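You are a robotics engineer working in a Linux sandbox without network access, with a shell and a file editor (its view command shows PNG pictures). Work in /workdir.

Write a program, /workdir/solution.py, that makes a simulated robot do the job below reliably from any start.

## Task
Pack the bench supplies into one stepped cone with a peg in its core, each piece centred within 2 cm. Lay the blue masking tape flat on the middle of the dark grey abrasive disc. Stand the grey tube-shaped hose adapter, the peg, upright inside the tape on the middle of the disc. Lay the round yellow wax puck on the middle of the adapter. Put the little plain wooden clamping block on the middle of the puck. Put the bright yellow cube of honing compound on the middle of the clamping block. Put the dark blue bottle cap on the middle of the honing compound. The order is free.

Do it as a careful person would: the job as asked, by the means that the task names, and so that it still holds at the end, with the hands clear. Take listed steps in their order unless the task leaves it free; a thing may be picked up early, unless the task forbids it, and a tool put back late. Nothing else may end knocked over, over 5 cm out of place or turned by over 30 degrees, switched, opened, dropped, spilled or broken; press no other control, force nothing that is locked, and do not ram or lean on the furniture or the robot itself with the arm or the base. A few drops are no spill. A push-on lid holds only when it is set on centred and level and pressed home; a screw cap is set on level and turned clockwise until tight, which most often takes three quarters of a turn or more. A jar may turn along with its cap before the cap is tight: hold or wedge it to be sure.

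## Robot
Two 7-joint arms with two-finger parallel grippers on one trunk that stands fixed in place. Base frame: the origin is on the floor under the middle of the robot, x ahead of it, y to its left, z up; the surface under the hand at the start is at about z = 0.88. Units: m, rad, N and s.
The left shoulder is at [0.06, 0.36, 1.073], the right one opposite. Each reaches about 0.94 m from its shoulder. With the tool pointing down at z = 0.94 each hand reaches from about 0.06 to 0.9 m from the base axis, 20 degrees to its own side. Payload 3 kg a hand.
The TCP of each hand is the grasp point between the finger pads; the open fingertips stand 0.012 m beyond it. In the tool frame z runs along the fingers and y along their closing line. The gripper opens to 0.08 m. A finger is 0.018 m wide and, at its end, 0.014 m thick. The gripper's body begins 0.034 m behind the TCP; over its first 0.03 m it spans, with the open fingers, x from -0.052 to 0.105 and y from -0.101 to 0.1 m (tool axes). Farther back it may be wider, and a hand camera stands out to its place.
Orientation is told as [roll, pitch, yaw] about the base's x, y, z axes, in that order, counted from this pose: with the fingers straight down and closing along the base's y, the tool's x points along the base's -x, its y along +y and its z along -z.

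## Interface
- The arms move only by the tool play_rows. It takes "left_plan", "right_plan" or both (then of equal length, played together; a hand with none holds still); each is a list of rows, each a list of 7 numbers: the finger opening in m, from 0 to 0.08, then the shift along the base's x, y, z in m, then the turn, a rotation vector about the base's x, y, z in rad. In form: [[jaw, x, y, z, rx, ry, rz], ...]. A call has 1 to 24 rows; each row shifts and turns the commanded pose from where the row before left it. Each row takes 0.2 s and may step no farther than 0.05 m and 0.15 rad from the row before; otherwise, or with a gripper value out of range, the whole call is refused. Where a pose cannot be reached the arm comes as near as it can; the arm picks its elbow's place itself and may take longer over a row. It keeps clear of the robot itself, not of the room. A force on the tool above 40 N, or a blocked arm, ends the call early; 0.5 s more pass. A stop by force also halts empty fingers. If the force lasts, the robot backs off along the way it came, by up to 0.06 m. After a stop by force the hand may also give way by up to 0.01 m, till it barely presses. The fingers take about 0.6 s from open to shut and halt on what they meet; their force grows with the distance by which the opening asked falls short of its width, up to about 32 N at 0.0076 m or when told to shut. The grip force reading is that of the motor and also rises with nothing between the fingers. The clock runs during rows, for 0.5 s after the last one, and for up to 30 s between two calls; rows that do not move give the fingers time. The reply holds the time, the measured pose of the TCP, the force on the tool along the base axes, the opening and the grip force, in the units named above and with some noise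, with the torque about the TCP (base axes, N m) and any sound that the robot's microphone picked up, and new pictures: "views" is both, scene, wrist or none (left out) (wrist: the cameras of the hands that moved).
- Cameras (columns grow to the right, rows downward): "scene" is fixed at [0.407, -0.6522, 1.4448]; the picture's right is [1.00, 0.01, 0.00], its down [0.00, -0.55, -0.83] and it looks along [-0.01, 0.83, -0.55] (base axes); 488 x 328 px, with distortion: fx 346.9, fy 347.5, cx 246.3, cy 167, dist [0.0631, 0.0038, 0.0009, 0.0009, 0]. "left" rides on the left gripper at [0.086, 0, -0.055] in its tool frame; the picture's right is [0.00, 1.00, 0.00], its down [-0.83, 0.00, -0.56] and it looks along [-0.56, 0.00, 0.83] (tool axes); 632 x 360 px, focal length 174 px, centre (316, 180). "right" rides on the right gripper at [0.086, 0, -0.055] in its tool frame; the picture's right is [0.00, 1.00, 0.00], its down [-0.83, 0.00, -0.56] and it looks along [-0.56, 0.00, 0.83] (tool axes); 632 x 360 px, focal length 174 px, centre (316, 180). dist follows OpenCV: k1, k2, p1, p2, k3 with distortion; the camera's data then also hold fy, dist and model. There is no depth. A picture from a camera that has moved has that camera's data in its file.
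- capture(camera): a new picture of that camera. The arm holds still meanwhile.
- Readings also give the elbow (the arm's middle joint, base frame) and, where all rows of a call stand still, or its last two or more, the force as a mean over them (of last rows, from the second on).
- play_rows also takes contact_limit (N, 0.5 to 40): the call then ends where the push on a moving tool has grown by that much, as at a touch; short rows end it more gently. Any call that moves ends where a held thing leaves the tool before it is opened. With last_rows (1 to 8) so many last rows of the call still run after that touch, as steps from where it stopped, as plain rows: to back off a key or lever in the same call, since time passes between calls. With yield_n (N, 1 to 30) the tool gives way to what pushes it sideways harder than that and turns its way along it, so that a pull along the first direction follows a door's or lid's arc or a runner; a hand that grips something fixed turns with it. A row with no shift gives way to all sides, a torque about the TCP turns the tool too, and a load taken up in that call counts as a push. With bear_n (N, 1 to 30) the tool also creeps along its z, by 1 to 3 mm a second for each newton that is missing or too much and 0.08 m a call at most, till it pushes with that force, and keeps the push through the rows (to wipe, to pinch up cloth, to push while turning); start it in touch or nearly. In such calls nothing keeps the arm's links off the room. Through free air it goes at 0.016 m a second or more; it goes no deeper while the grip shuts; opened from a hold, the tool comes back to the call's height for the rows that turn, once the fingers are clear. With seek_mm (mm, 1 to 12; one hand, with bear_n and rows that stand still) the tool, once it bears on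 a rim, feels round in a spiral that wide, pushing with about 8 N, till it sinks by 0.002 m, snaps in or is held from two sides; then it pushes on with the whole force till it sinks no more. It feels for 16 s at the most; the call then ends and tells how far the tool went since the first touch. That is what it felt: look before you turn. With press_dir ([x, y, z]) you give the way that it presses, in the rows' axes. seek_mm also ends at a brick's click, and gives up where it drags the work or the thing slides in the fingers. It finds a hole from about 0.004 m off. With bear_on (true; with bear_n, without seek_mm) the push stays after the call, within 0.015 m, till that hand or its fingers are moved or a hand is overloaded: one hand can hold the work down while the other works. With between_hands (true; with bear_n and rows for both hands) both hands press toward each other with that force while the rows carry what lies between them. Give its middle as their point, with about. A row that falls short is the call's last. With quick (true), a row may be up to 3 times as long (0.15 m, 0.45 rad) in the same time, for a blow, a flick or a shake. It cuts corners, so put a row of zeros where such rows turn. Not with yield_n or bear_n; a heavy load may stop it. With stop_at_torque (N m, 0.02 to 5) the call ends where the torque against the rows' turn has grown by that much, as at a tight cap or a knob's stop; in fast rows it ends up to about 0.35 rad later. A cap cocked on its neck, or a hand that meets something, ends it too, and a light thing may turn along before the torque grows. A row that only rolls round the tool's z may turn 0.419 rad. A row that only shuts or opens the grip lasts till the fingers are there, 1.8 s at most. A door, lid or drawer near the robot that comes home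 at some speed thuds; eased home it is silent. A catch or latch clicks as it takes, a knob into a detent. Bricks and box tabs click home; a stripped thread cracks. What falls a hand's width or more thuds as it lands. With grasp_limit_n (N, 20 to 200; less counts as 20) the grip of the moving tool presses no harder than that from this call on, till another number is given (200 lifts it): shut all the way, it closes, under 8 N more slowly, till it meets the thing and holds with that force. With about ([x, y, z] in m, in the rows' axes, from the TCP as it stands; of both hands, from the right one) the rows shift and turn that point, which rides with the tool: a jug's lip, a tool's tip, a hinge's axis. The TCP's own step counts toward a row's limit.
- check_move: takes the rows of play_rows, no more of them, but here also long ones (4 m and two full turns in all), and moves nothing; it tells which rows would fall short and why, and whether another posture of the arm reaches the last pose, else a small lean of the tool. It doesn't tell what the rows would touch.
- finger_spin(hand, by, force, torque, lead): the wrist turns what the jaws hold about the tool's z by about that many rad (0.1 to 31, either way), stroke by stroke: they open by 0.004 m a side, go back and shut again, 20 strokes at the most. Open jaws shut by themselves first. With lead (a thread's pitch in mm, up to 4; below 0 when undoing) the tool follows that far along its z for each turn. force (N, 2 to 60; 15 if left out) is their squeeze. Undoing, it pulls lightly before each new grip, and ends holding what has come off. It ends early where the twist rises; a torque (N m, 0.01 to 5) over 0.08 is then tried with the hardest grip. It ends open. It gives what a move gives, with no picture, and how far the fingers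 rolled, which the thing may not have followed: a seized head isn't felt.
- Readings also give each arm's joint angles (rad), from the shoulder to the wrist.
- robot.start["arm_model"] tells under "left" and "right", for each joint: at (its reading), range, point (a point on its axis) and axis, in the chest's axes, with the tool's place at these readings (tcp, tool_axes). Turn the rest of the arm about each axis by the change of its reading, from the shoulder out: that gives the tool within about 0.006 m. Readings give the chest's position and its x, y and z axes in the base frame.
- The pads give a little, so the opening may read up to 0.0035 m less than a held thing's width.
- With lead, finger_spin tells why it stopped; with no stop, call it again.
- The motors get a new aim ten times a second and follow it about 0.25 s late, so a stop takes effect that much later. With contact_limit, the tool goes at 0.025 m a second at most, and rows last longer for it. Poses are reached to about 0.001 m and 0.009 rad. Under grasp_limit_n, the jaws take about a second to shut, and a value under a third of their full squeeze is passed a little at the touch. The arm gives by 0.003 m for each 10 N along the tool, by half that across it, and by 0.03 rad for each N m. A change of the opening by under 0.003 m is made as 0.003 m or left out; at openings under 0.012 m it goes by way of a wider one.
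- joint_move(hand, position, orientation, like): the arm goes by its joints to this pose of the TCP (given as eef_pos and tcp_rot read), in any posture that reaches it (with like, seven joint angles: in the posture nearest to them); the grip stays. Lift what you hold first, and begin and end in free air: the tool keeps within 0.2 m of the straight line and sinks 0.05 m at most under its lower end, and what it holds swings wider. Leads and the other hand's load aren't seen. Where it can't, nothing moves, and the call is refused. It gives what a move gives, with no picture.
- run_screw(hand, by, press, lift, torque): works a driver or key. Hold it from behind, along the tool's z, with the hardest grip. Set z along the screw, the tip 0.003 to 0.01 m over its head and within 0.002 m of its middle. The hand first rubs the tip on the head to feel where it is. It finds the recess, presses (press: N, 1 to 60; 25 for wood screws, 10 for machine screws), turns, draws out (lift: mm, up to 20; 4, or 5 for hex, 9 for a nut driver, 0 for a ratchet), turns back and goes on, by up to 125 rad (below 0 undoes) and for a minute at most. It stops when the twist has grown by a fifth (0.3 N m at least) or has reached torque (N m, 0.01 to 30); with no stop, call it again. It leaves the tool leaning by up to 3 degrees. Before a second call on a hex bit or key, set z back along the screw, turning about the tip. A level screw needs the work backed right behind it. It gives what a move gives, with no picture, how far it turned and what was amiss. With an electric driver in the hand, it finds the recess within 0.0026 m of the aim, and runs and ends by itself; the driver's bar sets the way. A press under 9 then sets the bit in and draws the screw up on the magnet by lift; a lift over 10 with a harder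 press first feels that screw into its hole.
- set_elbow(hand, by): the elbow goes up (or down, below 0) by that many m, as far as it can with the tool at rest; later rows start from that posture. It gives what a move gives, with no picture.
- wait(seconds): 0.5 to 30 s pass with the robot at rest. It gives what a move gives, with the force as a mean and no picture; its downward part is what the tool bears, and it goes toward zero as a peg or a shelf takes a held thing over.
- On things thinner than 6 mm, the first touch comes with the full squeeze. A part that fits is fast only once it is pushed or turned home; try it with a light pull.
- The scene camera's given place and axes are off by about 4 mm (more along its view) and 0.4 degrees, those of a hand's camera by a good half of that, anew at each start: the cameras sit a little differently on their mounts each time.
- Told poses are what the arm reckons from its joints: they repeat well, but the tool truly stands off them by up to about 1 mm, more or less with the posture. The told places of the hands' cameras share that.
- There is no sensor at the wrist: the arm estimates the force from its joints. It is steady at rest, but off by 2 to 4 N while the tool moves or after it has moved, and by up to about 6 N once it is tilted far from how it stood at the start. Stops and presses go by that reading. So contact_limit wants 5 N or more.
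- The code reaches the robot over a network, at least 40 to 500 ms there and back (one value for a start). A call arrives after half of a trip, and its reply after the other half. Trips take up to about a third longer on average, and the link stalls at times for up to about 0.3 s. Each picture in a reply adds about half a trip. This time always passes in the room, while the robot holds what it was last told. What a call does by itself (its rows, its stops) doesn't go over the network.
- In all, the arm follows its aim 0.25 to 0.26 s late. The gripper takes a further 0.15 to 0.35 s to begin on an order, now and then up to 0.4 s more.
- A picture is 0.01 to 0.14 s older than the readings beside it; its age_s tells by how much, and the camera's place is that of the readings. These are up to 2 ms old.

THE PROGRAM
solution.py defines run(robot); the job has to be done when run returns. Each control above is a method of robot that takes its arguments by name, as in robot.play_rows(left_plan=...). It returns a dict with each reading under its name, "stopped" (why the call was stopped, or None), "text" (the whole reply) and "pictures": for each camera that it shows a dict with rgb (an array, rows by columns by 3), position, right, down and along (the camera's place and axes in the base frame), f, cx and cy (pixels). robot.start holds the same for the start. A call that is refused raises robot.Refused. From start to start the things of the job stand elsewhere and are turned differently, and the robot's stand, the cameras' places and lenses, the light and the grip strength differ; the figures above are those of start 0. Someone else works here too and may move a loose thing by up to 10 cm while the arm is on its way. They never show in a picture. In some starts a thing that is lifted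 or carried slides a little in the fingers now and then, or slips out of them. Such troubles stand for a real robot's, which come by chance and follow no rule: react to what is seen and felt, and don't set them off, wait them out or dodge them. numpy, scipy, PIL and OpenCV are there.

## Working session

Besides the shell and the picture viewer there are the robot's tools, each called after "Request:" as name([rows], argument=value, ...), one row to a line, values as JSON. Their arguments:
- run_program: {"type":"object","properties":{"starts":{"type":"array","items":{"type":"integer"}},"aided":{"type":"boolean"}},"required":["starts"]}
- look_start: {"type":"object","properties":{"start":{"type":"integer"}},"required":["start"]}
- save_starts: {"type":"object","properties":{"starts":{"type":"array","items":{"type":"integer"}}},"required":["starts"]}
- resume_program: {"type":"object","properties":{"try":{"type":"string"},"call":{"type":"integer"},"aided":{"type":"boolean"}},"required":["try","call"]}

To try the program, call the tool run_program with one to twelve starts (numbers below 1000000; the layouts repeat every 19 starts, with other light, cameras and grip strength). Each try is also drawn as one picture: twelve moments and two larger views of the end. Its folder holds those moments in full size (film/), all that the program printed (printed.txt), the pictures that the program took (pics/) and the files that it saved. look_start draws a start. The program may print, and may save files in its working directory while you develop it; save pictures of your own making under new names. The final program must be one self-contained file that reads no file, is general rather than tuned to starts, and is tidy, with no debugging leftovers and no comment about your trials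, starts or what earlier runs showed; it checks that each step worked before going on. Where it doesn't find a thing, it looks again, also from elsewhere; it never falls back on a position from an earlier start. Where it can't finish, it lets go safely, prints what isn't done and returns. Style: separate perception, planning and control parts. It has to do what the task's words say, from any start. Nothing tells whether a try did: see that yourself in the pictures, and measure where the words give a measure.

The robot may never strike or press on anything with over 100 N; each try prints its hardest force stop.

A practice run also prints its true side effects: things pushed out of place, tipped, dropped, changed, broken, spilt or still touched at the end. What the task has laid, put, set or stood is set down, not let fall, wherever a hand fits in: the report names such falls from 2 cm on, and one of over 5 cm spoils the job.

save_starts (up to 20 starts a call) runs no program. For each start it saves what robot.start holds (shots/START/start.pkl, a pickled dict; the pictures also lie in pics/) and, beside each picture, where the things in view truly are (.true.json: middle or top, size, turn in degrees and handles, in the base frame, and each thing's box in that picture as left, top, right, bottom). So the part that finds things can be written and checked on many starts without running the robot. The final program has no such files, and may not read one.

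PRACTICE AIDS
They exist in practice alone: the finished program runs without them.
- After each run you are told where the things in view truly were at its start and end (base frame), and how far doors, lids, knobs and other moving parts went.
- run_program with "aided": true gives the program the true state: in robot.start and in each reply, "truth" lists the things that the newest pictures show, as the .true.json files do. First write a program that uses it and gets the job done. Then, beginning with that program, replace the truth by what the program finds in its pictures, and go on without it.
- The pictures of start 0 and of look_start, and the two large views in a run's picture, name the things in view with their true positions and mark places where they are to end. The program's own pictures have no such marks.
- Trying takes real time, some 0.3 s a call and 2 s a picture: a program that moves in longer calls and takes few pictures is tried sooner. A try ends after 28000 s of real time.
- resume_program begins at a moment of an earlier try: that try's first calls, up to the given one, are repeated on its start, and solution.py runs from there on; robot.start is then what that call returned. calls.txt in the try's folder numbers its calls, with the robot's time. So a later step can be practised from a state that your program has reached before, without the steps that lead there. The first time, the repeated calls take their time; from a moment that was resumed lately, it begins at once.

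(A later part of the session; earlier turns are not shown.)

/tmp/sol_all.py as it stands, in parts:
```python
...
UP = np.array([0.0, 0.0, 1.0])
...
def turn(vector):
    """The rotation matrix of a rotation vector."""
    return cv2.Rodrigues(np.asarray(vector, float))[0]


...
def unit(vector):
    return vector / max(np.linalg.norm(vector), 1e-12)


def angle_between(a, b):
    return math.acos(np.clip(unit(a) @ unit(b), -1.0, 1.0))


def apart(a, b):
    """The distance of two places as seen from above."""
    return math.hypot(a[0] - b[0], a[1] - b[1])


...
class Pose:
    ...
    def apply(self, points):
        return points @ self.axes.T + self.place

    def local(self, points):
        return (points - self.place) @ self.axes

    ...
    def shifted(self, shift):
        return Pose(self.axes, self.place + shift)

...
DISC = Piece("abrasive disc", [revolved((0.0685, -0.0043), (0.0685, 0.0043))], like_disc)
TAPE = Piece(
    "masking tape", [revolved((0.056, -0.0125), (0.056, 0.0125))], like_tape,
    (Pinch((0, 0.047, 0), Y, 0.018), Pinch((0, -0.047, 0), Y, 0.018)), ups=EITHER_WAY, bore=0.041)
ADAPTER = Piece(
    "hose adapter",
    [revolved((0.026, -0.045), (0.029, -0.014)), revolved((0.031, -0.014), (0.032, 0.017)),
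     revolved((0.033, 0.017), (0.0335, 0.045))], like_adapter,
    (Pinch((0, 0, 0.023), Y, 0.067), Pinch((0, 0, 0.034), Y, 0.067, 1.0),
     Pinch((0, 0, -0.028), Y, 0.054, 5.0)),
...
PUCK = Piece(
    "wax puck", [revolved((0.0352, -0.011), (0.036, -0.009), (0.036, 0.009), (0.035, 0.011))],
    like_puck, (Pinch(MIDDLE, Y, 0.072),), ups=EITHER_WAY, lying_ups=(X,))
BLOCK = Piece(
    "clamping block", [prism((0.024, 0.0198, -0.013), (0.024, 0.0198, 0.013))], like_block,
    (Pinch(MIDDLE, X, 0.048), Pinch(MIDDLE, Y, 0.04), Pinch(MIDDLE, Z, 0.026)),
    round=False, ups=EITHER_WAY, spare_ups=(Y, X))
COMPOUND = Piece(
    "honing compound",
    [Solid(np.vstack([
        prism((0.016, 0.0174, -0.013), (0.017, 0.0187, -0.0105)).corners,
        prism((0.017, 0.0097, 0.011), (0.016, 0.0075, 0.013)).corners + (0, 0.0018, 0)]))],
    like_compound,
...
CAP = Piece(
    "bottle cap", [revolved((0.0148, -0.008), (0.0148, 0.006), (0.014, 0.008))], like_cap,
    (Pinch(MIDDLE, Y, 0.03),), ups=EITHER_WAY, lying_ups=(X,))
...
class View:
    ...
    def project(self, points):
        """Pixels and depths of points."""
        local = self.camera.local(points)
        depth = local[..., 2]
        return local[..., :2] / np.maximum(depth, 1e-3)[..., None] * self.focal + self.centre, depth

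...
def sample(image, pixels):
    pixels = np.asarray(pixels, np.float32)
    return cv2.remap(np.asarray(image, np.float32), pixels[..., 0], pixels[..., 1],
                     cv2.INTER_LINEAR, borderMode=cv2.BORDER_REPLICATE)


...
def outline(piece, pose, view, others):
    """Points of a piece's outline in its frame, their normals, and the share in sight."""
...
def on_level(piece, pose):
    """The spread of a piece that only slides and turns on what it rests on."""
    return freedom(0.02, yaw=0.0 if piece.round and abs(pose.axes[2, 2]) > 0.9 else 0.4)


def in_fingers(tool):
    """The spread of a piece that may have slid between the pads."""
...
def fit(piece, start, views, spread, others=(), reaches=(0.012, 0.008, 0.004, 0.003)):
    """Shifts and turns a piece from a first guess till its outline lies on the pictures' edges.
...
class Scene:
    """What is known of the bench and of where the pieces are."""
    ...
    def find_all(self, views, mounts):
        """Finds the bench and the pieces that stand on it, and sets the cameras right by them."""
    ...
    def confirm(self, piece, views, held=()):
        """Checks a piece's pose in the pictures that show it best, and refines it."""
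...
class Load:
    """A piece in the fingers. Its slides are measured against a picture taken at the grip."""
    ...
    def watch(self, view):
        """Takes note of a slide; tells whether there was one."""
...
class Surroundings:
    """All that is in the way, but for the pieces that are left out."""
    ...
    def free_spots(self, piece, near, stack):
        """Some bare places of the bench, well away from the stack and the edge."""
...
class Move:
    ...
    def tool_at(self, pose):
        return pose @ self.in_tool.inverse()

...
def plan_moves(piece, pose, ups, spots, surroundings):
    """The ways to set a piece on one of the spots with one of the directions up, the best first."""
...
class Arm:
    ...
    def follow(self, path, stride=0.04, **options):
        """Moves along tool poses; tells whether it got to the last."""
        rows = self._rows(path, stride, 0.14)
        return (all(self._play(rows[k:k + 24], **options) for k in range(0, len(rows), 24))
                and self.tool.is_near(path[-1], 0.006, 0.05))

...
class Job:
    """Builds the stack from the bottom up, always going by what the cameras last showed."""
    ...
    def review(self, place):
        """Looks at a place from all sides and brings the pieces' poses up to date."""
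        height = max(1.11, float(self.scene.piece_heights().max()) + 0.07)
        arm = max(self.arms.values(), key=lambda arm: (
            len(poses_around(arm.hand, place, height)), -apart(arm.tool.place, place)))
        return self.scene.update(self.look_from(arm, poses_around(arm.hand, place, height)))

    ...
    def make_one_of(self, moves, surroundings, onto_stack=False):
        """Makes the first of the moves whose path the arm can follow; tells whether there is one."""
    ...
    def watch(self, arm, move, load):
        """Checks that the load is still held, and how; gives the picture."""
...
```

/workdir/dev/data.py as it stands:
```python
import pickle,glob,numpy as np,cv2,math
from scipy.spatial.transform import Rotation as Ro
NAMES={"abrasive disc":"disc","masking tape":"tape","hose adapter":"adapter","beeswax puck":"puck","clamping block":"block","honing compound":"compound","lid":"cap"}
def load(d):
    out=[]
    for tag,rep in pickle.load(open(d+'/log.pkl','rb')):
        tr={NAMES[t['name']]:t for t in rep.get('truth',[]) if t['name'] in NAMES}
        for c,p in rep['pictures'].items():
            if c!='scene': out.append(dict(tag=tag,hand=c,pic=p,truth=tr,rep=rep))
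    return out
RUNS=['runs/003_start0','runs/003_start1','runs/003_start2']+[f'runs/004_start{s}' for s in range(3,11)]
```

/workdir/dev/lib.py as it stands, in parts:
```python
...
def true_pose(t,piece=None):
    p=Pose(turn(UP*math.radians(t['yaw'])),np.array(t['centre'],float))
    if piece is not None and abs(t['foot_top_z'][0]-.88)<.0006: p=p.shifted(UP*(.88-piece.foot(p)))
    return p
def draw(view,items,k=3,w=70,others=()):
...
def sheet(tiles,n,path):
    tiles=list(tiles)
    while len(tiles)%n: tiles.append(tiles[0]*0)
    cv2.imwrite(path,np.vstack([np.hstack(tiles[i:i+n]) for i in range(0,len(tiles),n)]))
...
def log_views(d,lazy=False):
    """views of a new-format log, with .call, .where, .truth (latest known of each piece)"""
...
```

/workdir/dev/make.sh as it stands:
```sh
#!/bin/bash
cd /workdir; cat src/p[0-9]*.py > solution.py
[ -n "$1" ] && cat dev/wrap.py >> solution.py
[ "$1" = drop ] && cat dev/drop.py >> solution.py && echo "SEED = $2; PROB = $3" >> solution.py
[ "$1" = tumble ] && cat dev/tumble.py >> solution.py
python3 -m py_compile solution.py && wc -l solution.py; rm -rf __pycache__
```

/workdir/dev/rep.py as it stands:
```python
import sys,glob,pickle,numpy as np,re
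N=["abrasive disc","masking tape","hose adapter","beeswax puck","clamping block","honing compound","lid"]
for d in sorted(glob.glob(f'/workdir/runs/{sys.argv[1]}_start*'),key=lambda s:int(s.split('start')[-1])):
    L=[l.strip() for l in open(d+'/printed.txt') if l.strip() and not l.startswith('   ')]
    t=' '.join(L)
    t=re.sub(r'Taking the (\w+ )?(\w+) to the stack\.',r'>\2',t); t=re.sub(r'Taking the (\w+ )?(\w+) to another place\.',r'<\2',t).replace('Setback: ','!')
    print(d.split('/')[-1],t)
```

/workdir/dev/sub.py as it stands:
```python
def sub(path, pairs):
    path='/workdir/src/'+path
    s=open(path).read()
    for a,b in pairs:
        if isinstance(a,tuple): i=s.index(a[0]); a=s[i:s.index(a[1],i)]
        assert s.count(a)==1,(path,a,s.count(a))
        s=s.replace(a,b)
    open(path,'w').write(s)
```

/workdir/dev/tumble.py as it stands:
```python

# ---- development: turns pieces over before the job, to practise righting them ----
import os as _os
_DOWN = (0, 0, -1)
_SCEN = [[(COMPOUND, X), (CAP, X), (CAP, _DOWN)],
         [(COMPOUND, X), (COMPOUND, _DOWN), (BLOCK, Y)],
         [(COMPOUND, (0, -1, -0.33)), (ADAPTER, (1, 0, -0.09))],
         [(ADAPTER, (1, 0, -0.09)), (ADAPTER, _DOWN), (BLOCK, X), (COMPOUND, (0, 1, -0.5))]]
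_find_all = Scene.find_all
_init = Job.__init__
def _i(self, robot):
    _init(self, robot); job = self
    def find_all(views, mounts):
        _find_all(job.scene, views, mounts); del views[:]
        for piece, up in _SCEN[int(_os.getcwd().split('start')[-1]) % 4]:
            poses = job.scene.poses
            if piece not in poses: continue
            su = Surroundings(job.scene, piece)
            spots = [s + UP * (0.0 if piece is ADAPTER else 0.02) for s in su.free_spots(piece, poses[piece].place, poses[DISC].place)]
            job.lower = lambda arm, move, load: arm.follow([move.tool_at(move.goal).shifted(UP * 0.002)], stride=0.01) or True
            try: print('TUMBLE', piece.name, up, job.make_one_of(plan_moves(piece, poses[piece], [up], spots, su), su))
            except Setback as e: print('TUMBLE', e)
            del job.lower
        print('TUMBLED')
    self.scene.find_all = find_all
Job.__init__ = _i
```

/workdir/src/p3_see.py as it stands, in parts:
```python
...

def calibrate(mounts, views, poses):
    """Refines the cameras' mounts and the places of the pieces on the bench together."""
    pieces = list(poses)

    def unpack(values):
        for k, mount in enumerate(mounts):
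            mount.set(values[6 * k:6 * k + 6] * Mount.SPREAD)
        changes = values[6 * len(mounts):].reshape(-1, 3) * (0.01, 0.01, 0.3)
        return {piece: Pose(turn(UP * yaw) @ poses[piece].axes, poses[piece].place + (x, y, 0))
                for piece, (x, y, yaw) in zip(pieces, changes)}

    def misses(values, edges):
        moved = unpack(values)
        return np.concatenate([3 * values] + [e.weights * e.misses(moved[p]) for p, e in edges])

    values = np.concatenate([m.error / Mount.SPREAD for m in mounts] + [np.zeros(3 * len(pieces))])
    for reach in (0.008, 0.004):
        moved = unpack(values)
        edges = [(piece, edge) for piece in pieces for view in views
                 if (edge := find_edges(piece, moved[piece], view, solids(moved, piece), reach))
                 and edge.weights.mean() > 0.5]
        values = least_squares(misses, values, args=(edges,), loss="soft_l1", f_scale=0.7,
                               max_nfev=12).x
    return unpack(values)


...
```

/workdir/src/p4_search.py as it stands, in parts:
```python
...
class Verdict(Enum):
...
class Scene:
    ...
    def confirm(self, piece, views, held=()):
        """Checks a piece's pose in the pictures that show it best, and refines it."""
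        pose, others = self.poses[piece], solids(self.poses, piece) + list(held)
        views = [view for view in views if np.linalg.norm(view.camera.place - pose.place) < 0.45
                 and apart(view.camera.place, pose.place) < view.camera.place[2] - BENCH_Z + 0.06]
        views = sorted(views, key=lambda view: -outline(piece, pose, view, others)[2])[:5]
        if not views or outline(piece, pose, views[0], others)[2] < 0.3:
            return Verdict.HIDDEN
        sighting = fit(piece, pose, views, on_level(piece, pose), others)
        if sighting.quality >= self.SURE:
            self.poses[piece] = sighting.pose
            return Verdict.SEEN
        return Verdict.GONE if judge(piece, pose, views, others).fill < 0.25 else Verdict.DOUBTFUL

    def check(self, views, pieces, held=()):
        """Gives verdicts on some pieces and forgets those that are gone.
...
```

View /tmp/c.png

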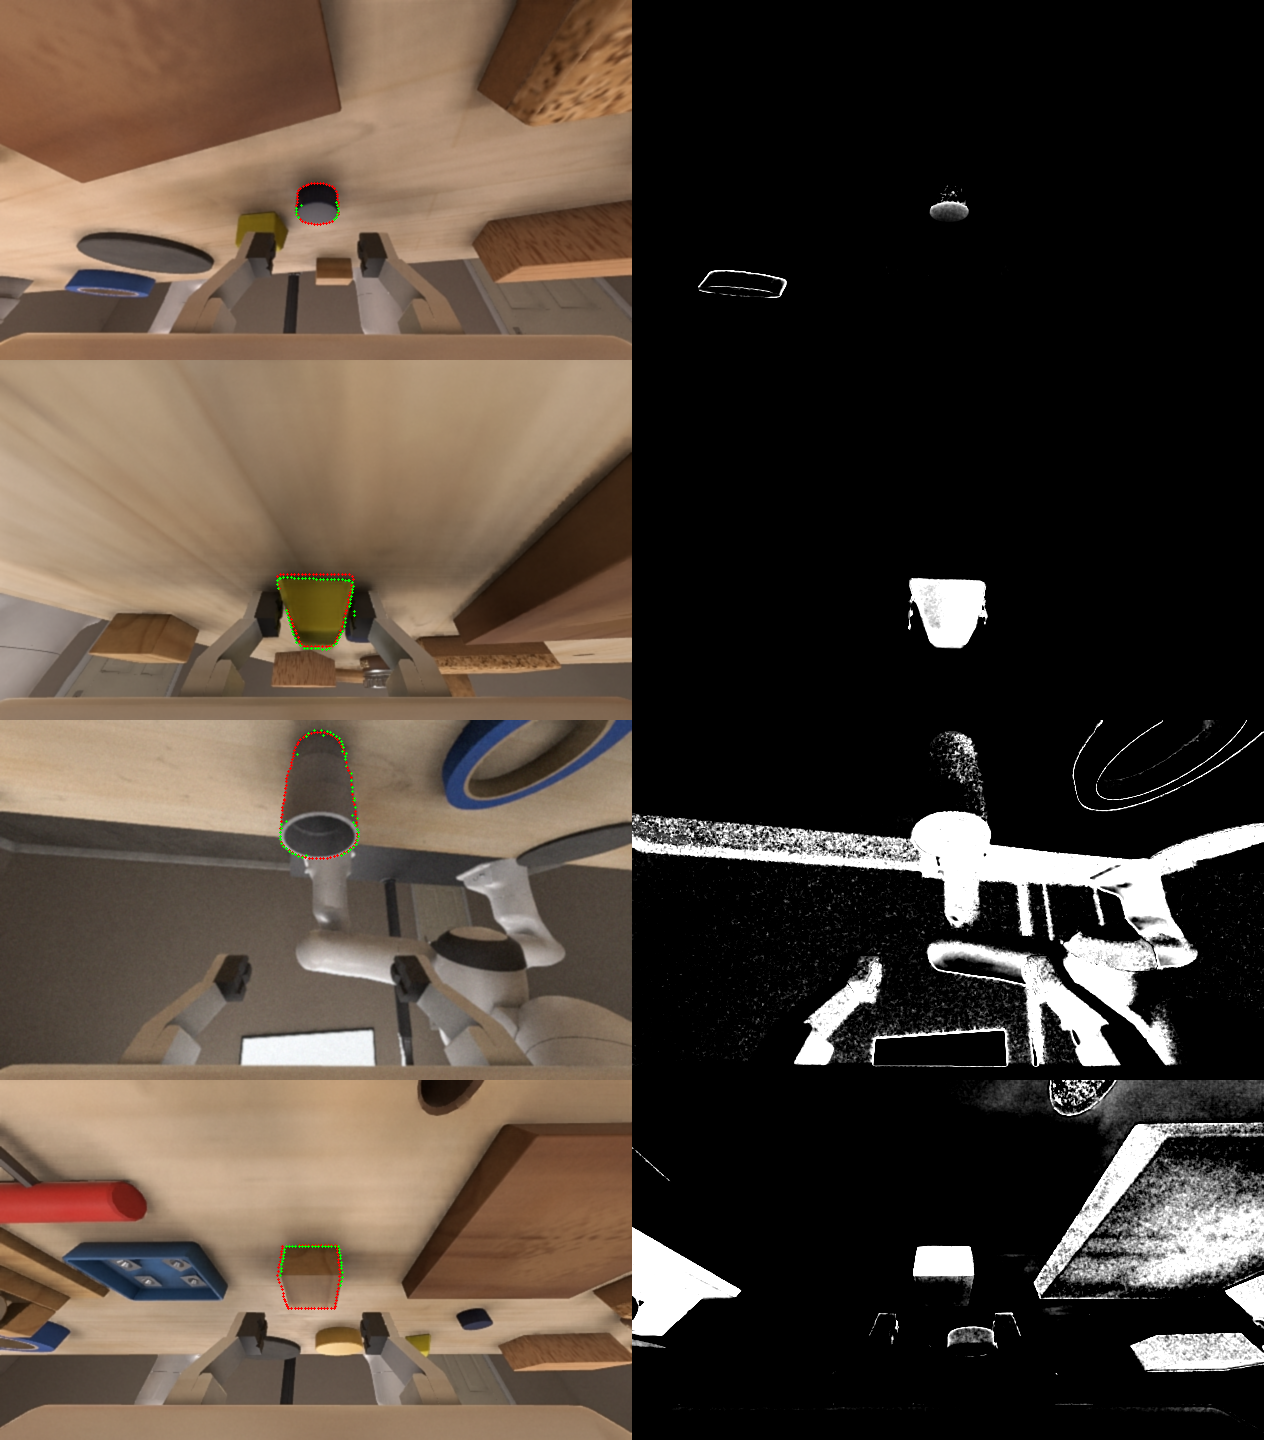

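```bash
cd /workdir && for f in runs/01[01]_*/printed.txt; do grep -H "DOUBTFUL\|GONE" $f | sed 's#runs/##; s#/printed.txt: *confirm##' ; done | cut -c1-100; cat runs/010_*/printed.txt | grep -o "confirm .* SEEN.*q[0-9.]*" | awk '{q=substr($NF,2)+0; n[$3]++; if(q<0.7) a[$3]++; if (q<0.8) b[$3]++} END{for(k in n) print k,n[k],a[k]+0,b[k]+0}'
```

```text
010_start106 hose adapter DOUBTFUL [0.4944 0.3484 0.925 ] q0.00
010_start106 hose adapter GONE [0.4944 0.3484 0.925 ] q0.00
011_start24 bottle cap GONE [ 0.5796 -0.3357  0.888 ] q0.05
011_start26 hose adapter GONE [0.4905 0.5924 0.925 ] q0.00
011_start27 hose adapter DOUBTFUL [0.4616 0.4617 0.925 ] q0.25
011_start27 clamping block DOUBTFUL [ 0.6235 -0.1246  0.893 ] q0.40
tape 122 0 0
cap 36 0 0
block 68 0 1
puck 86 0 0
adapter 49 1 2
compound 52 0 6
disc 104 0 6
```

```bash
cd /workdir && cat > /tmp/g.py <<'E'
import sys; sys.path.insert(0,'/workdir/dev')
from lib import *
def stands_out(piece,pose,view,others):
    points,normals,_=outline(piece,pose,view,others)
    if len(points)<6: return -1
    lines=view.project(pose.apply(points))[0][:,None]+np.arange(-7,8)[None,:,None]*normals[:,None]
    colours=sample(view.edge_colours,lines)
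    steep=np.linalg.norm(colours[:,2:]-colours[:,:-2],axis=2)
    near=steep[:,4:9].max(1)
    return np.mean((near>=0.8*steep.max(1))&(near>2.5*np.median(steep,axis=1))&(near>TH))
TH=2.0
rng=np.random.default_rng(0); pos=[];neg=[]
for d in ['011_start24','011_start26','011_start27','009_start19','009_start22','008_start11','008_start13']:
    mounts,V,log=log_views(d,True); sc=Scene(); sc.find_all(V[:16],list(mounts.values()))
    for w in V[16:]:
        if 'aim_at<' not in w.where: continue
        v=w.make(); tgt=v.tool.place+v.tool.axes[:,2]*.05
        p=min(w.truth,key=lambda p:np.linalg.norm(w.truth[p]['centre']-tgt)); t=w.truth[p]
        if 3<t['tilt']<177 or apart(t['centre'],tgt)>.05 : continue
        pose=true_pose(t,p); s=fit(p,pose,[v],on_level(p,pose)); a=stands_out(p,pose,v,[])
        pos.append((p.name[-5:],round(s.quality,2),round(a,2)))
        for k in range(6):
            an=rng.uniform(0,6.3); r=[.006,.01,.02,.04,.06,.08][k]
            neg.append((r,stands_out(p,pose.shifted(r*np.array([math.cos(an),math.sin(an),0])),v,[])))
print([x for x in pos if x[1]<.7 or x[2]<.6]); print(len(pos),np.percentile([x[2] for x in pos],[5,25,50]))
neg=np.array(neg)
for r in np.unique(neg[:,0]): print(r,np.percentile(neg[neg[:,0]==r,1],[50,90,99,100]).round(2))
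E
python3 /tmp/g.py | sed 's/np.float64//g'
```

```text
[('e cap', (0.04), (1.0)), ('apter', (1.0), (0.42)), ('apter', (0.29), (0.68)), ('block', (0.4), (0.94)), ('apter', (0.95), (0.57)), (' disc', (0.53), (0.54)), ('apter', (0.99), (0.5))]
110 [0.62  0.775 0.935]
0.006 [0.31 0.46 0.67 0.72]
0.01 [0.17 0.32 0.46 0.62]
0.02 [0.12 0.27 0.43 0.48]
0.04 [0.06 0.16 0.24 0.25]
0.06 [0.07 0.18 0.27 0.3 ]
0.08 [0.06 0.17 0.32 0.33]
```

```bash
cd /workdir && cat > /tmp/sl.py <<'E'
import sys; sys.path.insert(0,'/workdir/dev')
from lib import *
for d in sys.argv[1:]:
    mounts,V,log=log_views(d,True); sc=Scene(); sc.find_all(V[:16],list(mounts.values()))
    ld=None
    for w in V[16:]:
        if w.where.startswith('look<take'):
            v=w.make(); p=min((q for q in w.truth if q is not DISC),key=lambda p:np.linalg.norm(w.truth[p]['centre']-v.tool.place)-.045*(p is TAPE)); t=w.truth[p]
            ld=None
            if t['tilt']<3:
                pose=true_pose(t,p); ld=Load(p,pose,v); c0=v.tool.local(np.array(t['centre'])); e0=ld.in_tool
        elif w.where.startswith('look<watch') and ld:
            v=w.make(); t=w.truth[p]; c=v.tool.local(np.array(t['centre']))
            s=fit(p,v.tool@ld.seen,[v],in_fingers(v.tool)); slid=ld.watch(v)
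            err=ld.in_tool.place-e0.place-(c-c0); est=v.tool@ld.in_tool
            if slid or np.linalg.norm(err)>.002:
                print(d[4:],w.call,p.name[-7:],'slid' if slid else '-','true',((c-c0)*1e3).round(0),'tilt',t['tilt'],'est',((ld.in_tool.place-e0.place)*1e3).round(0),'tilt %.0f'%math.degrees(angle_between(est.axes[:,2],UP)),'q%.2f m%.2f sh%.2f'%(s.quality,s.match,s.share))
E
python3 /tmp/sl.py 011_start24 011_start25 011_start26 011_start27 008_start11 008_start13 008_start9 006_start3 006_start4 006_start6 006_start10 009_start20
```

```text
start11 84 ax puck slid true [0. 1. 7.] tilt 0 est [-0. -0.  7.] tilt 0 q1.00 m1.00 sh0.96
start11 90 ax puck slid true [ 0.  0. 13.] tilt 0 est [ 0.  0. 13.] tilt 0 q1.00 m1.00 sh0.99
start3 45 ng tape slid true [-2. -0. 14.] tilt 0 est [-1. -0. 14.] tilt 0 q1.00 m1.00 sh0.81
start3 125 ompound slid true [-0.  0. 13.] tilt 0 est [-0. -0. 14.] tilt 3 q0.32 m0.32 sh0.94
start3 127 ompound slid true [-0. -0. 17.] tilt 1 est [-1.  0. 18.] tilt 3 q0.99 m0.99 sh0.94
start6 45 ng tape slid true [-0. -1.  4.] tilt 5 est [-0.  0.  3.] tilt 5 q1.00 m1.00 sh0.67
start6 85 ax puck - true [-30. -31. 119.] tilt 0 est [0. 0. 0.] tilt 0 q0.00 m0.00 sh0.59
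start6 108 ax puck - true [ -0.  -1. 115.] tilt 0 est [0. 0. 0.] tilt 0 q0.00 m0.00 sh0.61
start10 64 adapter slid true [-4.  0. 13.] tilt 0 est [-4.  0. 13.] tilt 1 q1.00 m1.00 sh0.84
start10 84 ax puck - true [  1. -11.  71.] tilt 0 est [0. 0. 0.] tilt 0 q0.00 m0.00 sh0.77
start10 106 ax puck - true [  1. -24.  71.] tilt 0 est [0. 0. 0.] tilt 0 q0.00 m0.00 sh0.69
start20 473 tle cap slid true [0. 0. 2.] tilt 0 est [-1.  0.  3.] tilt 1 q0.91 m0.91 sh0.62
start20 477 tle cap slid true [0. 1. 5.] tilt 1 est [-0.  0.  6.] tilt 1 q1.00 m1.00 sh0.62
```

```bash
cd /workdir && cat > /tmp/sl2.py <<'E'
import sys; sys.path.insert(0,'/workdir/dev')
from lib import *
tiles=[]
for d in sys.argv[1:]:
    mounts,V,log=log_views(d,True); sc=Scene(); sc.find_all(V[:16],list(mounts.values()))
    ld=None
    for w in V[16:]:
        if w.where.startswith('look<take'):
            v=w.make(); ld=None; p=ADAPTER
            if np.linalg.norm(sc.poses[p].place-v.tool.place)<.04:
                sc.confirm(p,[v]); ld=Load(p,sc.poses[p],v); e0=ld.in_tool; tiles.append(draw(v,[(p,v.tool@ld.seen)],k=1,w=130)); print(d,'seen-in_tool',((ld.seen.place-e0.place)*1e3).round(1))
        elif w.where.startswith('look<watch') and ld:
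            v=w.make(); s=fit(p,v.tool@ld.seen,[v],in_fingers(v.tool)); slid=ld.watch(v); est=v.tool@ld.in_tool
            print(d[4:],w.call,'slid' if slid else '-','est',((ld.in_tool.place-e0.place)*1e3).round(0),'tilt %.0f'%math.degrees(angle_between(est.axes[:,2],UP)),'q%.2f m%.2f sh%.2f'%(s.quality,s.match,s.share))
            tiles.append(draw(v,[(p,v.tool@ld.seen)],k=1,w=130))
sheet(tiles,4,'/tmp/c.png')
E
python3 /tmp/sl2.py 010_start102 010_start105 010_start111
```

```text
010_start102 seen-in_tool [ 0.5 -0.  -1.2]
start102 65 - est [0. 0. 0.] tilt 0 q0.98 m0.98 sh0.68
start102 67 - est [0. 0. 0.] tilt 0 q0.85 m0.85 sh0.68
start102 69 - est [0. 0. 0.] tilt 0 q0.91 m0.91 sh0.68
010_start105 seen-in_tool [0.1 0.  0. ]
start105 65 slid est [-0. -0. 12.] tilt 0 q0.85 m0.85 sh0.94
start105 67 - est [-0. -0. 12.] tilt 0 q0.93 m0.93 sh0.92
start105 69 - est [-0. -0. 12.] tilt 1 q0.97 m0.97 sh0.90
010_start111 seen-in_tool [ 0.2 -0.1 -0.4]
start111 63 slid est [ 1.  0. 11.] tilt 0 q0.84 m0.84 sh0.76
start111 65 - est [ 1.  0. 11.] tilt 0 q0.97 m0.97 sh0.91
start111 67 - est [ 1.  0. 11.] tilt 0 q0.96 m0.96 sh0.92
```

View /tmp/c.png

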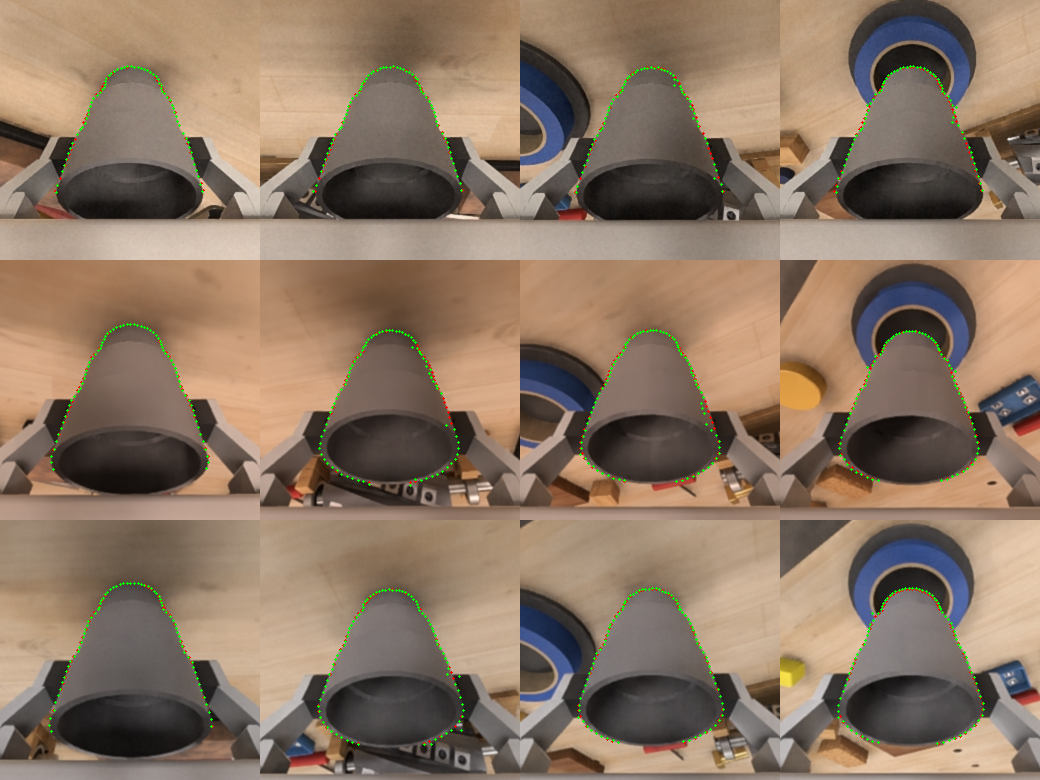

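```bash
cd /workdir && python3 - <<'E'
import sys; sys.path.insert(0,'dev')
from sub import sub
sub('p3_see.py',[
('''def calibrate(''','''def contrast(piece, pose, views, others):
    """The share of an outline that lies on a sharp edge of any colours, as even glare leaves it."""
    sharp = []
    for view in views:
        points, normals, _ = outline(piece, pose, view, others)
        if len(points):
            pixels = view.project(pose.apply(points))[0]
            colours = sample(view.edge_colours,
                             pixels[:, None] + np.arange(-7, 8)[:, None] * normals[:, None])
            steep = np.linalg.norm(colours[:, 2:] - colours[:, :-2], axis=2)
            needed = np.maximum(0.8 * steep.max(axis=1), 2.5 * np.median(steep, axis=1))
            sharp.extend(steep[:, 4:9].max(axis=1) > np.maximum(needed, 2.0))
    return sum(sharp) / (len(sharp) + 1)


def calibrate('''),
])
sub('p4_search.py',[
('''            return Verdict.SEEN
        return Verdict.GONE''','''            return Verdict.SEEN
        if contrast(piece, pose, views, others) > 0.65:
            return Verdict.SEEN
        return Verdict.GONE'''),
])
open('dev/tumble.py','w').write('''

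# ---- development: turns pieces over before the job, to practise righting them ----
import os as _os
_DOWN = (0, 0, -1); _S1 = (0, -1, -0.33); _S2 = (0, 1, -0.5)
_SCEN = [[(COMPOUND, _S1), (COMPOUND, X), (CAP, X), (CAP, _DOWN)],
         [(COMPOUND, _S2), (COMPOUND, _DOWN), (BLOCK, Y)],
         [(COMPOUND, _S1), (ADAPTER, (1, 0, -0.09)), (PUCK, X)],
         [(ADAPTER, (1, 0, -0.09)), (ADAPTER, _DOWN), (BLOCK, X), (COMPOUND, _S2)]]
_find_all = Scene.find_all
_init = Job.__init__
def _i(self, robot):
    _init(self, robot); job = self
    def find_all(views, mounts):
        _find_all(job.scene, views, mounts); del views[:]
        for piece, up in _SCEN[int(_os.getcwd().split('start')[-1]) % 4]:
          for _ in range(3):
            poses = job.scene.poses
            if piece not in poses: break
            now = poses[piece].axes[2]; goal = unit(np.array(up, float))
            if piece.round and abs(now[2]) < .5 and abs(goal[2]) < .5 or angle_between(now, goal) < .3 or (piece is BLOCK and angle_between(now, -goal) < .3): break
            if piece not in (CAP, PUCK): goal = turn(unit(np.cross(now, goal)) * min(angle_between(now, goal), 1.45 if piece is ADAPTER else 1.25)) @ now
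            su = Surroundings(job.scene, piece)
            spots = [s + UP * (0.0 if piece in (ADAPTER, PUCK) else 0.015) for s in su.free_spots(piece, poses[piece].place, poses[DISC].place)]
            job.lower = lambda arm, move, load: arm.follow([move.tool_at(move.goal).shifted(UP * 0.002)], stride=0.01) or True
            moves = [m for m in plan_moves(piece, poses[piece], [tuple(goal)], spots, su) if not (piece is COMPOUND and m.width == .038)]
            try:
                ok = job.make_one_of(moves, su); print('TUMBLE', piece.name, up, ok)
                if ok: job.review(job.scene.poses[piece].place if piece in job.scene.poses else spots[0])
            except Setback as e: print('TUMBLE', e)
            del job.lower
        print('TUMBLED')
    self.scene.find_all = find_all
Job.__init__ = _i
''')
E
dev/make.sh tumble
```

```text
1829 solution.py
```

Request:
run_program(starts=[28,29,30,31], aided=true)

```text
start 28: the program ran to its end; ended at 606 s after 391 calls; force stops 0; side effects: none; picture: runs/012_start28/film.png
truly, at the start (base frame, m): masking tape middle [0.384, 0.119, 0.892], turned -174.0 degrees; abrasive disc middle [0.464, -0.027, 0.884], turned -89.0 degrees; hose adapter middle [0.391, 0.406, 0.925], turned -163.0 degrees; beeswax puck middle [0.42, -0.265, 0.891], turned -96.0 degrees; clamping block middle [0.545, -0.246, 0.893], turned 75.0 degrees; honing compound middle [0.414, -0.38, 0.893], turned -36.0 degrees; lid middle [0.53, -0.313, 0.888], turned -90.0 degrees; worn carbide insert middle [0.629, 0.22, 0.954], turned -108.0 degrees; insert screw middle [0.629, 0.22, 0.951], turned -90.0 degrees; helical cutterhead middle [0.629, 0.23, 0.923], turned -90.0 degrees; brass brush middle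 [0.711, 0.219, 0.889], turned -87.0 degrees; cutterhead cradle middle [0.629, 0.22, 0.903], turned -90.0 degrees; bench dog middle [0.792, 0.109, 0.891], turned 5.0 degrees; star wrench middle [0.74, 0.01, 0.889], turned -90.0 degrees; carbide insert middle [0.636, 0.02, 0.885], turned -72.0 degrees; carbide insert middle [0.612, 0.02, 0.885], turned -90.0 degrees
truly, at the end (base frame, m): masking tape middle [0.463, -0.028, 0.901], turned -172.0 degrees; abrasive disc middle [0.464, -0.027, 0.884], turned -89.0 degrees; hose adapter middle [0.463, -0.028, 0.934], turned 167.0 degrees; beeswax puck middle [0.462, -0.028, 0.99], turned -96.0 degrees; clamping block middle [0.46, -0.028, 1.014], turned 105.0 degrees; honing compound middle [0.461, -0.031, 1.04], turned -142.0 degrees; lid middle [0.461, -0.029, 1.061], turned -76.0 degrees; beech blank middle [0.424, -0.513, 0.9], turned -85.0 degrees; wax tin lid middle [0.554, -0.533, 0.916], turned -90.0 degrees; wax tin middle [0.554, -0.533, 0.899], turned -90.0 degrees; waterstone middle [0.624, 0.51, 0.898], turned -90.0 degrees; wooden mallet middle [0.544, -0.693, 0.91], turned 2.0 degrees; sanding block middle [0.634, -0.433, 0.895], turned -5.0 degrees; pine board middle [0.514, 0.89, 0.894], turned -90.0 degrees; bench chisel middle [0.709, 0.504, 0.891], turned 180.0 degrees

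start 29: the program ran to its end; ended at 505 s after 324 calls; force stops 0; side effects: clamp pad tipped; picture: runs/012_start29/film.png
truly, at the start (base frame, m): masking tape middle [0.349, 0.247, 0.892], turned -106.0 degrees; abrasive disc middle [0.39, 0.024, 0.884], turned 31.0 degrees; hose adapter middle [0.413, 0.547, 0.925], turned 164.0 degrees; beeswax puck middle [0.331, -0.144, 0.891], turned 179.0 degrees; clamping block middle [0.616, -0.071, 0.893], turned -19.0 degrees; honing compound middle [0.439, -0.341, 0.893], turned -80.0 degrees; lid middle [0.438, -0.23, 0.888], turned -90.0 degrees; worn carbide insert middle [0.579, 0.27, 0.954], turned -108.0 degrees; insert screw middle [0.579, 0.27, 0.951], turned -90.0 degrees; helical cutterhead middle [0.579, 0.28, 0.923], turned -90.0 degrees; cutterhead cradle middle [0.579, 0.27, 0.903], turned -90.0 degrees; brass brush middle [0.661, 0.269, 0.889], turned -87.0 degrees; bench dog middle [0.734, 0.319, 0.891], turned -10.0 degrees; bench dog middle [0.742, 0.159, 0.891], turned 5.0 degrees; carbide insert middle [0.586, 0.07, 0.885], turned -72.0 degrees; carbide insert middle [0.562, 0.07, 0.885], turned -90.0 degrees
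truly, at the end (base frame, m): masking tape middle [0.39, 0.024, 0.901], turned -106.0 degrees; abrasive disc middle [0.39, 0.024, 0.884], turned 31.0 degrees; hose adapter middle [0.39, 0.023, 0.934], turned 104.0 degrees; beeswax puck middle [0.389, 0.025, 0.99], turned 179.0 degrees; clamping block middle [0.389, 0.026, 1.014], turned 132.0 degrees; honing compound middle [0.387, 0.026, 1.04], turned 131.0 degrees; lid middle [0.389, 0.025, 1.061], turned -60.0 degrees; beech blank middle [0.332, -0.43, 0.9], turned -85.0 degrees; wax tin lid middle [0.462, -0.45, 0.916], turned -90.0 degrees; wax tin middle [0.462, -0.45, 0.899], turned -90.0 degrees; wooden mallet middle [0.452, -0.61, 0.91], turned 2.0 degrees; waterstone middle [0.574, 0.56, 0.898], turned -90.0 degrees; sanding block middle [0.542, -0.35, 0.895], turned -5.0 degrees; bench chisel middle [0.659, 0.554, 0.891], turned 180.0 degrees; worn carbide insert middle [0.579, 0.27, 0.954], turned -108.0 degrees; helical cutterhead middle [0.579, 0.28, 0.923], turned -90.0 degrees

start 30: the program ran to its end; ended at 531 s after 290 calls; force stops 0; side effects: none; picture: runs/012_start30/film.png
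truly, at the start (base frame, m): masking tape middle [0.5, 0.208, 0.892], turned -64.0 degrees; abrasive disc middle [0.413, -0.016, 0.884], turned -12.0 degrees; hose adapter middle [0.495, 0.348, 0.925], turned 157.0 degrees; beeswax puck middle [0.382, -0.185, 0.891], turned -89.0 degrees; clamping block middle [0.43, -0.266, 0.893], turned 81.0 degrees; honing compound middle [0.363, -0.326, 0.893], turned 118.0 degrees; lid middle [0.495, -0.28, 0.888], turned -90.0 degrees; worn carbide insert middle [0.629, 0.22, 0.954], turned -108.0 degrees; helical cutterhead middle [0.629, 0.23, 0.923], turned -90.0 degrees; sanding block middle [0.6, -0.4, 0.895], turned -5.0 degrees; cutterhead cradle middle [0.629, 0.22, 0.903], turned -90.0 degrees; wax tin lid middle [0.52, -0.5, 0.916], turned -90.0 degrees; carbide insert middle [0.612, 0.02, 0.885], turned -90.0 degrees; wax tin middle [0.52, -0.5, 0.899], turned -90.0 degrees; walnut panel middle [0.625, -0.24, 0.889], turned -90.0 degrees; carbide insert middle [0.636, 0.02, 0.885], turned -72.0 degrees
truly, at the end (base frame, m): masking tape middle [0.412, -0.014, 0.901], turned -64.0 degrees; abrasive disc middle [0.413, -0.016, 0.884], turned -12.0 degrees; hose adapter middle [0.413, -0.015, 0.934], turned 146.0 degrees; beeswax puck middle [0.411, -0.017, 0.99], turned 108.0 degrees; clamping block middle [0.412, -0.018, 1.014], turned 111.0 degrees; honing compound middle [0.413, -0.017, 1.04], turned -151.0 degrees; lid middle [0.413, -0.018, 1.061], turned -60.0 degrees; beech blank middle [0.39, -0.48, 0.9], turned -85.0 degrees; wax tin lid middle [0.52, -0.5, 0.916], turned -90.0 degrees; wax tin middle [0.52, -0.5, 0.899], turned -90.0 degrees; wooden mallet middle [0.51, -0.66, 0.91], turned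 2.0 degrees; sanding block middle [0.6, -0.4, 0.895], turned -5.0 degrees

start 31: the program ran to its end; ended at 748 s after 466 calls; force stops 0; side effects: clamp pad tipped; picture: runs/012_start31/film.png
truly, at the start (base frame, m): masking tape middle [0.393, 0.199, 0.892], turned 83.0 degrees; abrasive disc middle [0.486, 0.036, 0.884], turned -19.0 degrees; hose adapter middle [0.529, 0.513, 0.925], turned 178.0 degrees; beeswax puck middle [0.445, -0.144, 0.891], turned -46.0 degrees; clamping block middle [0.545, -0.168, 0.893], turned 140.0 degrees; honing compound middle [0.369, -0.335, 0.893], turned 157.0 degrees; lid middle [0.53, -0.239, 0.888], turned -90.0 degrees; worn carbide insert middle [0.629, 0.17, 0.954], turned -108.0 degrees; sanding block middle [0.634, -0.359, 0.895], turned -5.0 degrees; walnut panel middle [0.659, -0.199, 0.889], turned -90.0 degrees; beech blank middle [0.424, -0.439, 0.9], turned -85.0 degrees; wax tin lid middle [0.554, -0.459, 0.916], turned -90.0 degrees; helical cutterhead middle [0.629, 0.18, 0.923], turned -90.0 degrees; wax tin middle [0.554, -0.459, 0.899], turned -90.0 degrees; carbide insert middle [0.612, -0.07, 0.885], turned -81.0 degrees; carbide insert middle [0.636, -0.07, 0.885], turned -63.0 degrees
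truly, at the end (base frame, m): masking tape middle [0.486, 0.035, 0.901], turned 83.0 degrees; abrasive disc middle [0.486, 0.036, 0.884], turned -19.0 degrees; hose adapter middle [0.487, 0.035, 0.934], turned -161.0 degrees; beeswax puck middle [0.486, 0.037, 0.99], turned -46.0 degrees; clamping block middle [0.485, 0.038, 1.014], turned -39.0 degrees; honing compound middle [0.485, 0.038, 1.04], turned 127.0 degrees; lid middle [0.484, 0.037, 1.061], turned -60.0 degrees; beech blank middle [0.424, -0.439, 0.9], turned -85.0 degrees; wax tin lid middle [0.554, -0.459, 0.916], turned -90.0 degrees; wax tin middle [0.554, -0.459, 0.899], turned -90.0 degrees; wooden mallet middle [0.544, -0.619, 0.91], turned 2.0 degrees; waterstone middle [0.624, 0.46, 0.898], turned -90.0 degrees; pine board middle [0.515, 0.84, 0.894], turned -90.0 degrees; sanding block middle [0.634, -0.359, 0.895], turned -5.0 degrees; bench chisel middle [0.709, 0.454, 0.891], turned 180.0 degrees
truly, parts that move: walnut peg slides from 0 (shut) to 20 (open) mm: 0 at the start, 0 to 0 on the way, 0 at the end
```

```bash
cd /workdir; python3 dev/rep.py 012 | cut -c1-1500
```

```text
012_start28 <compound TUMBLE honing compound (0, -1, -0.33) True <compound TUMBLE honing compound (0, -1, -0.33) True <compound TUMBLE honing compound (1, 0, 0) True <cap The bottle cap has slid in the fingers. TUMBLE bottle cap (1, 0, 0) True <cap The bottle cap has slid in the fingers. TUMBLE bottle cap (1, 0, 0) True <cap TUMBLE bottle cap (0, 0, -1) True TUMBLE bottle cap (0, 0, -1) False TUMBLE bottle cap (0, 0, -1) False TUMBLED >tape >adapter >puck >block The clamping block has slid in the fingers. The clamping block has slid in the fingers. >compound >cap The stack is complete.
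012_start29 <compound TUMBLE honing compound (0, 1, -0.5) True <compound TUMBLE honing compound (0, 1, -0.5) True <compound TUMBLE honing compound (0, 0, -1) True <block TUMBLE clamping block (0, 1, 0) True TUMBLED >tape >adapter >puck >block <compound >compound >cap The stack is complete.
012_start30 TUMBLE honing compound (0, -1, -0.33) False TUMBLE honing compound (0, -1, -0.33) False TUMBLE honing compound (0, -1, -0.33) False <adapter TUMBLE hose adapter (1, 0, -0.09) True <puck The wax puck has slid in the fingers. TUMBLE wax puck (1, 0, 0) True TUMBLED >tape The masking tape has slid in the fingers. >adapter !the hose adapter did not touch down where it should. >adapter The hose adapter has slid in the fingers. >puck The wax puck has slid in the fingers. The wax puck has slid in the fingers. >block >compound The honing compound has slid in the fingers. >cap The stack is complete.
012_start31 <adapter Looking from where the hand is: the left hand did not reach its place. Looking from where the hand is: the left hand did not reach its place. TUMBLE the hose adapter is not where it was <adapter TUMBLE hose adapter (1, 0, -0.09) True <adapter TUMBLE hose adapter (0, 0, -1) True <block TUMBLE clamping block (1, 0, 0) True <block TUMBLE clamping block (1, 0, 0) True <compound TUMBLE honing compound (0, 1, -0.5) True <compound TUMBLE honing compound (0, 1, -0.5) True TUMBLED >tape <adapter Looking from where the hand is: the left hand did not reach its place. >adapter >puck >block >block !the clamping block is not where it was. >block >compound >compound >cap The stack is complete.
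```

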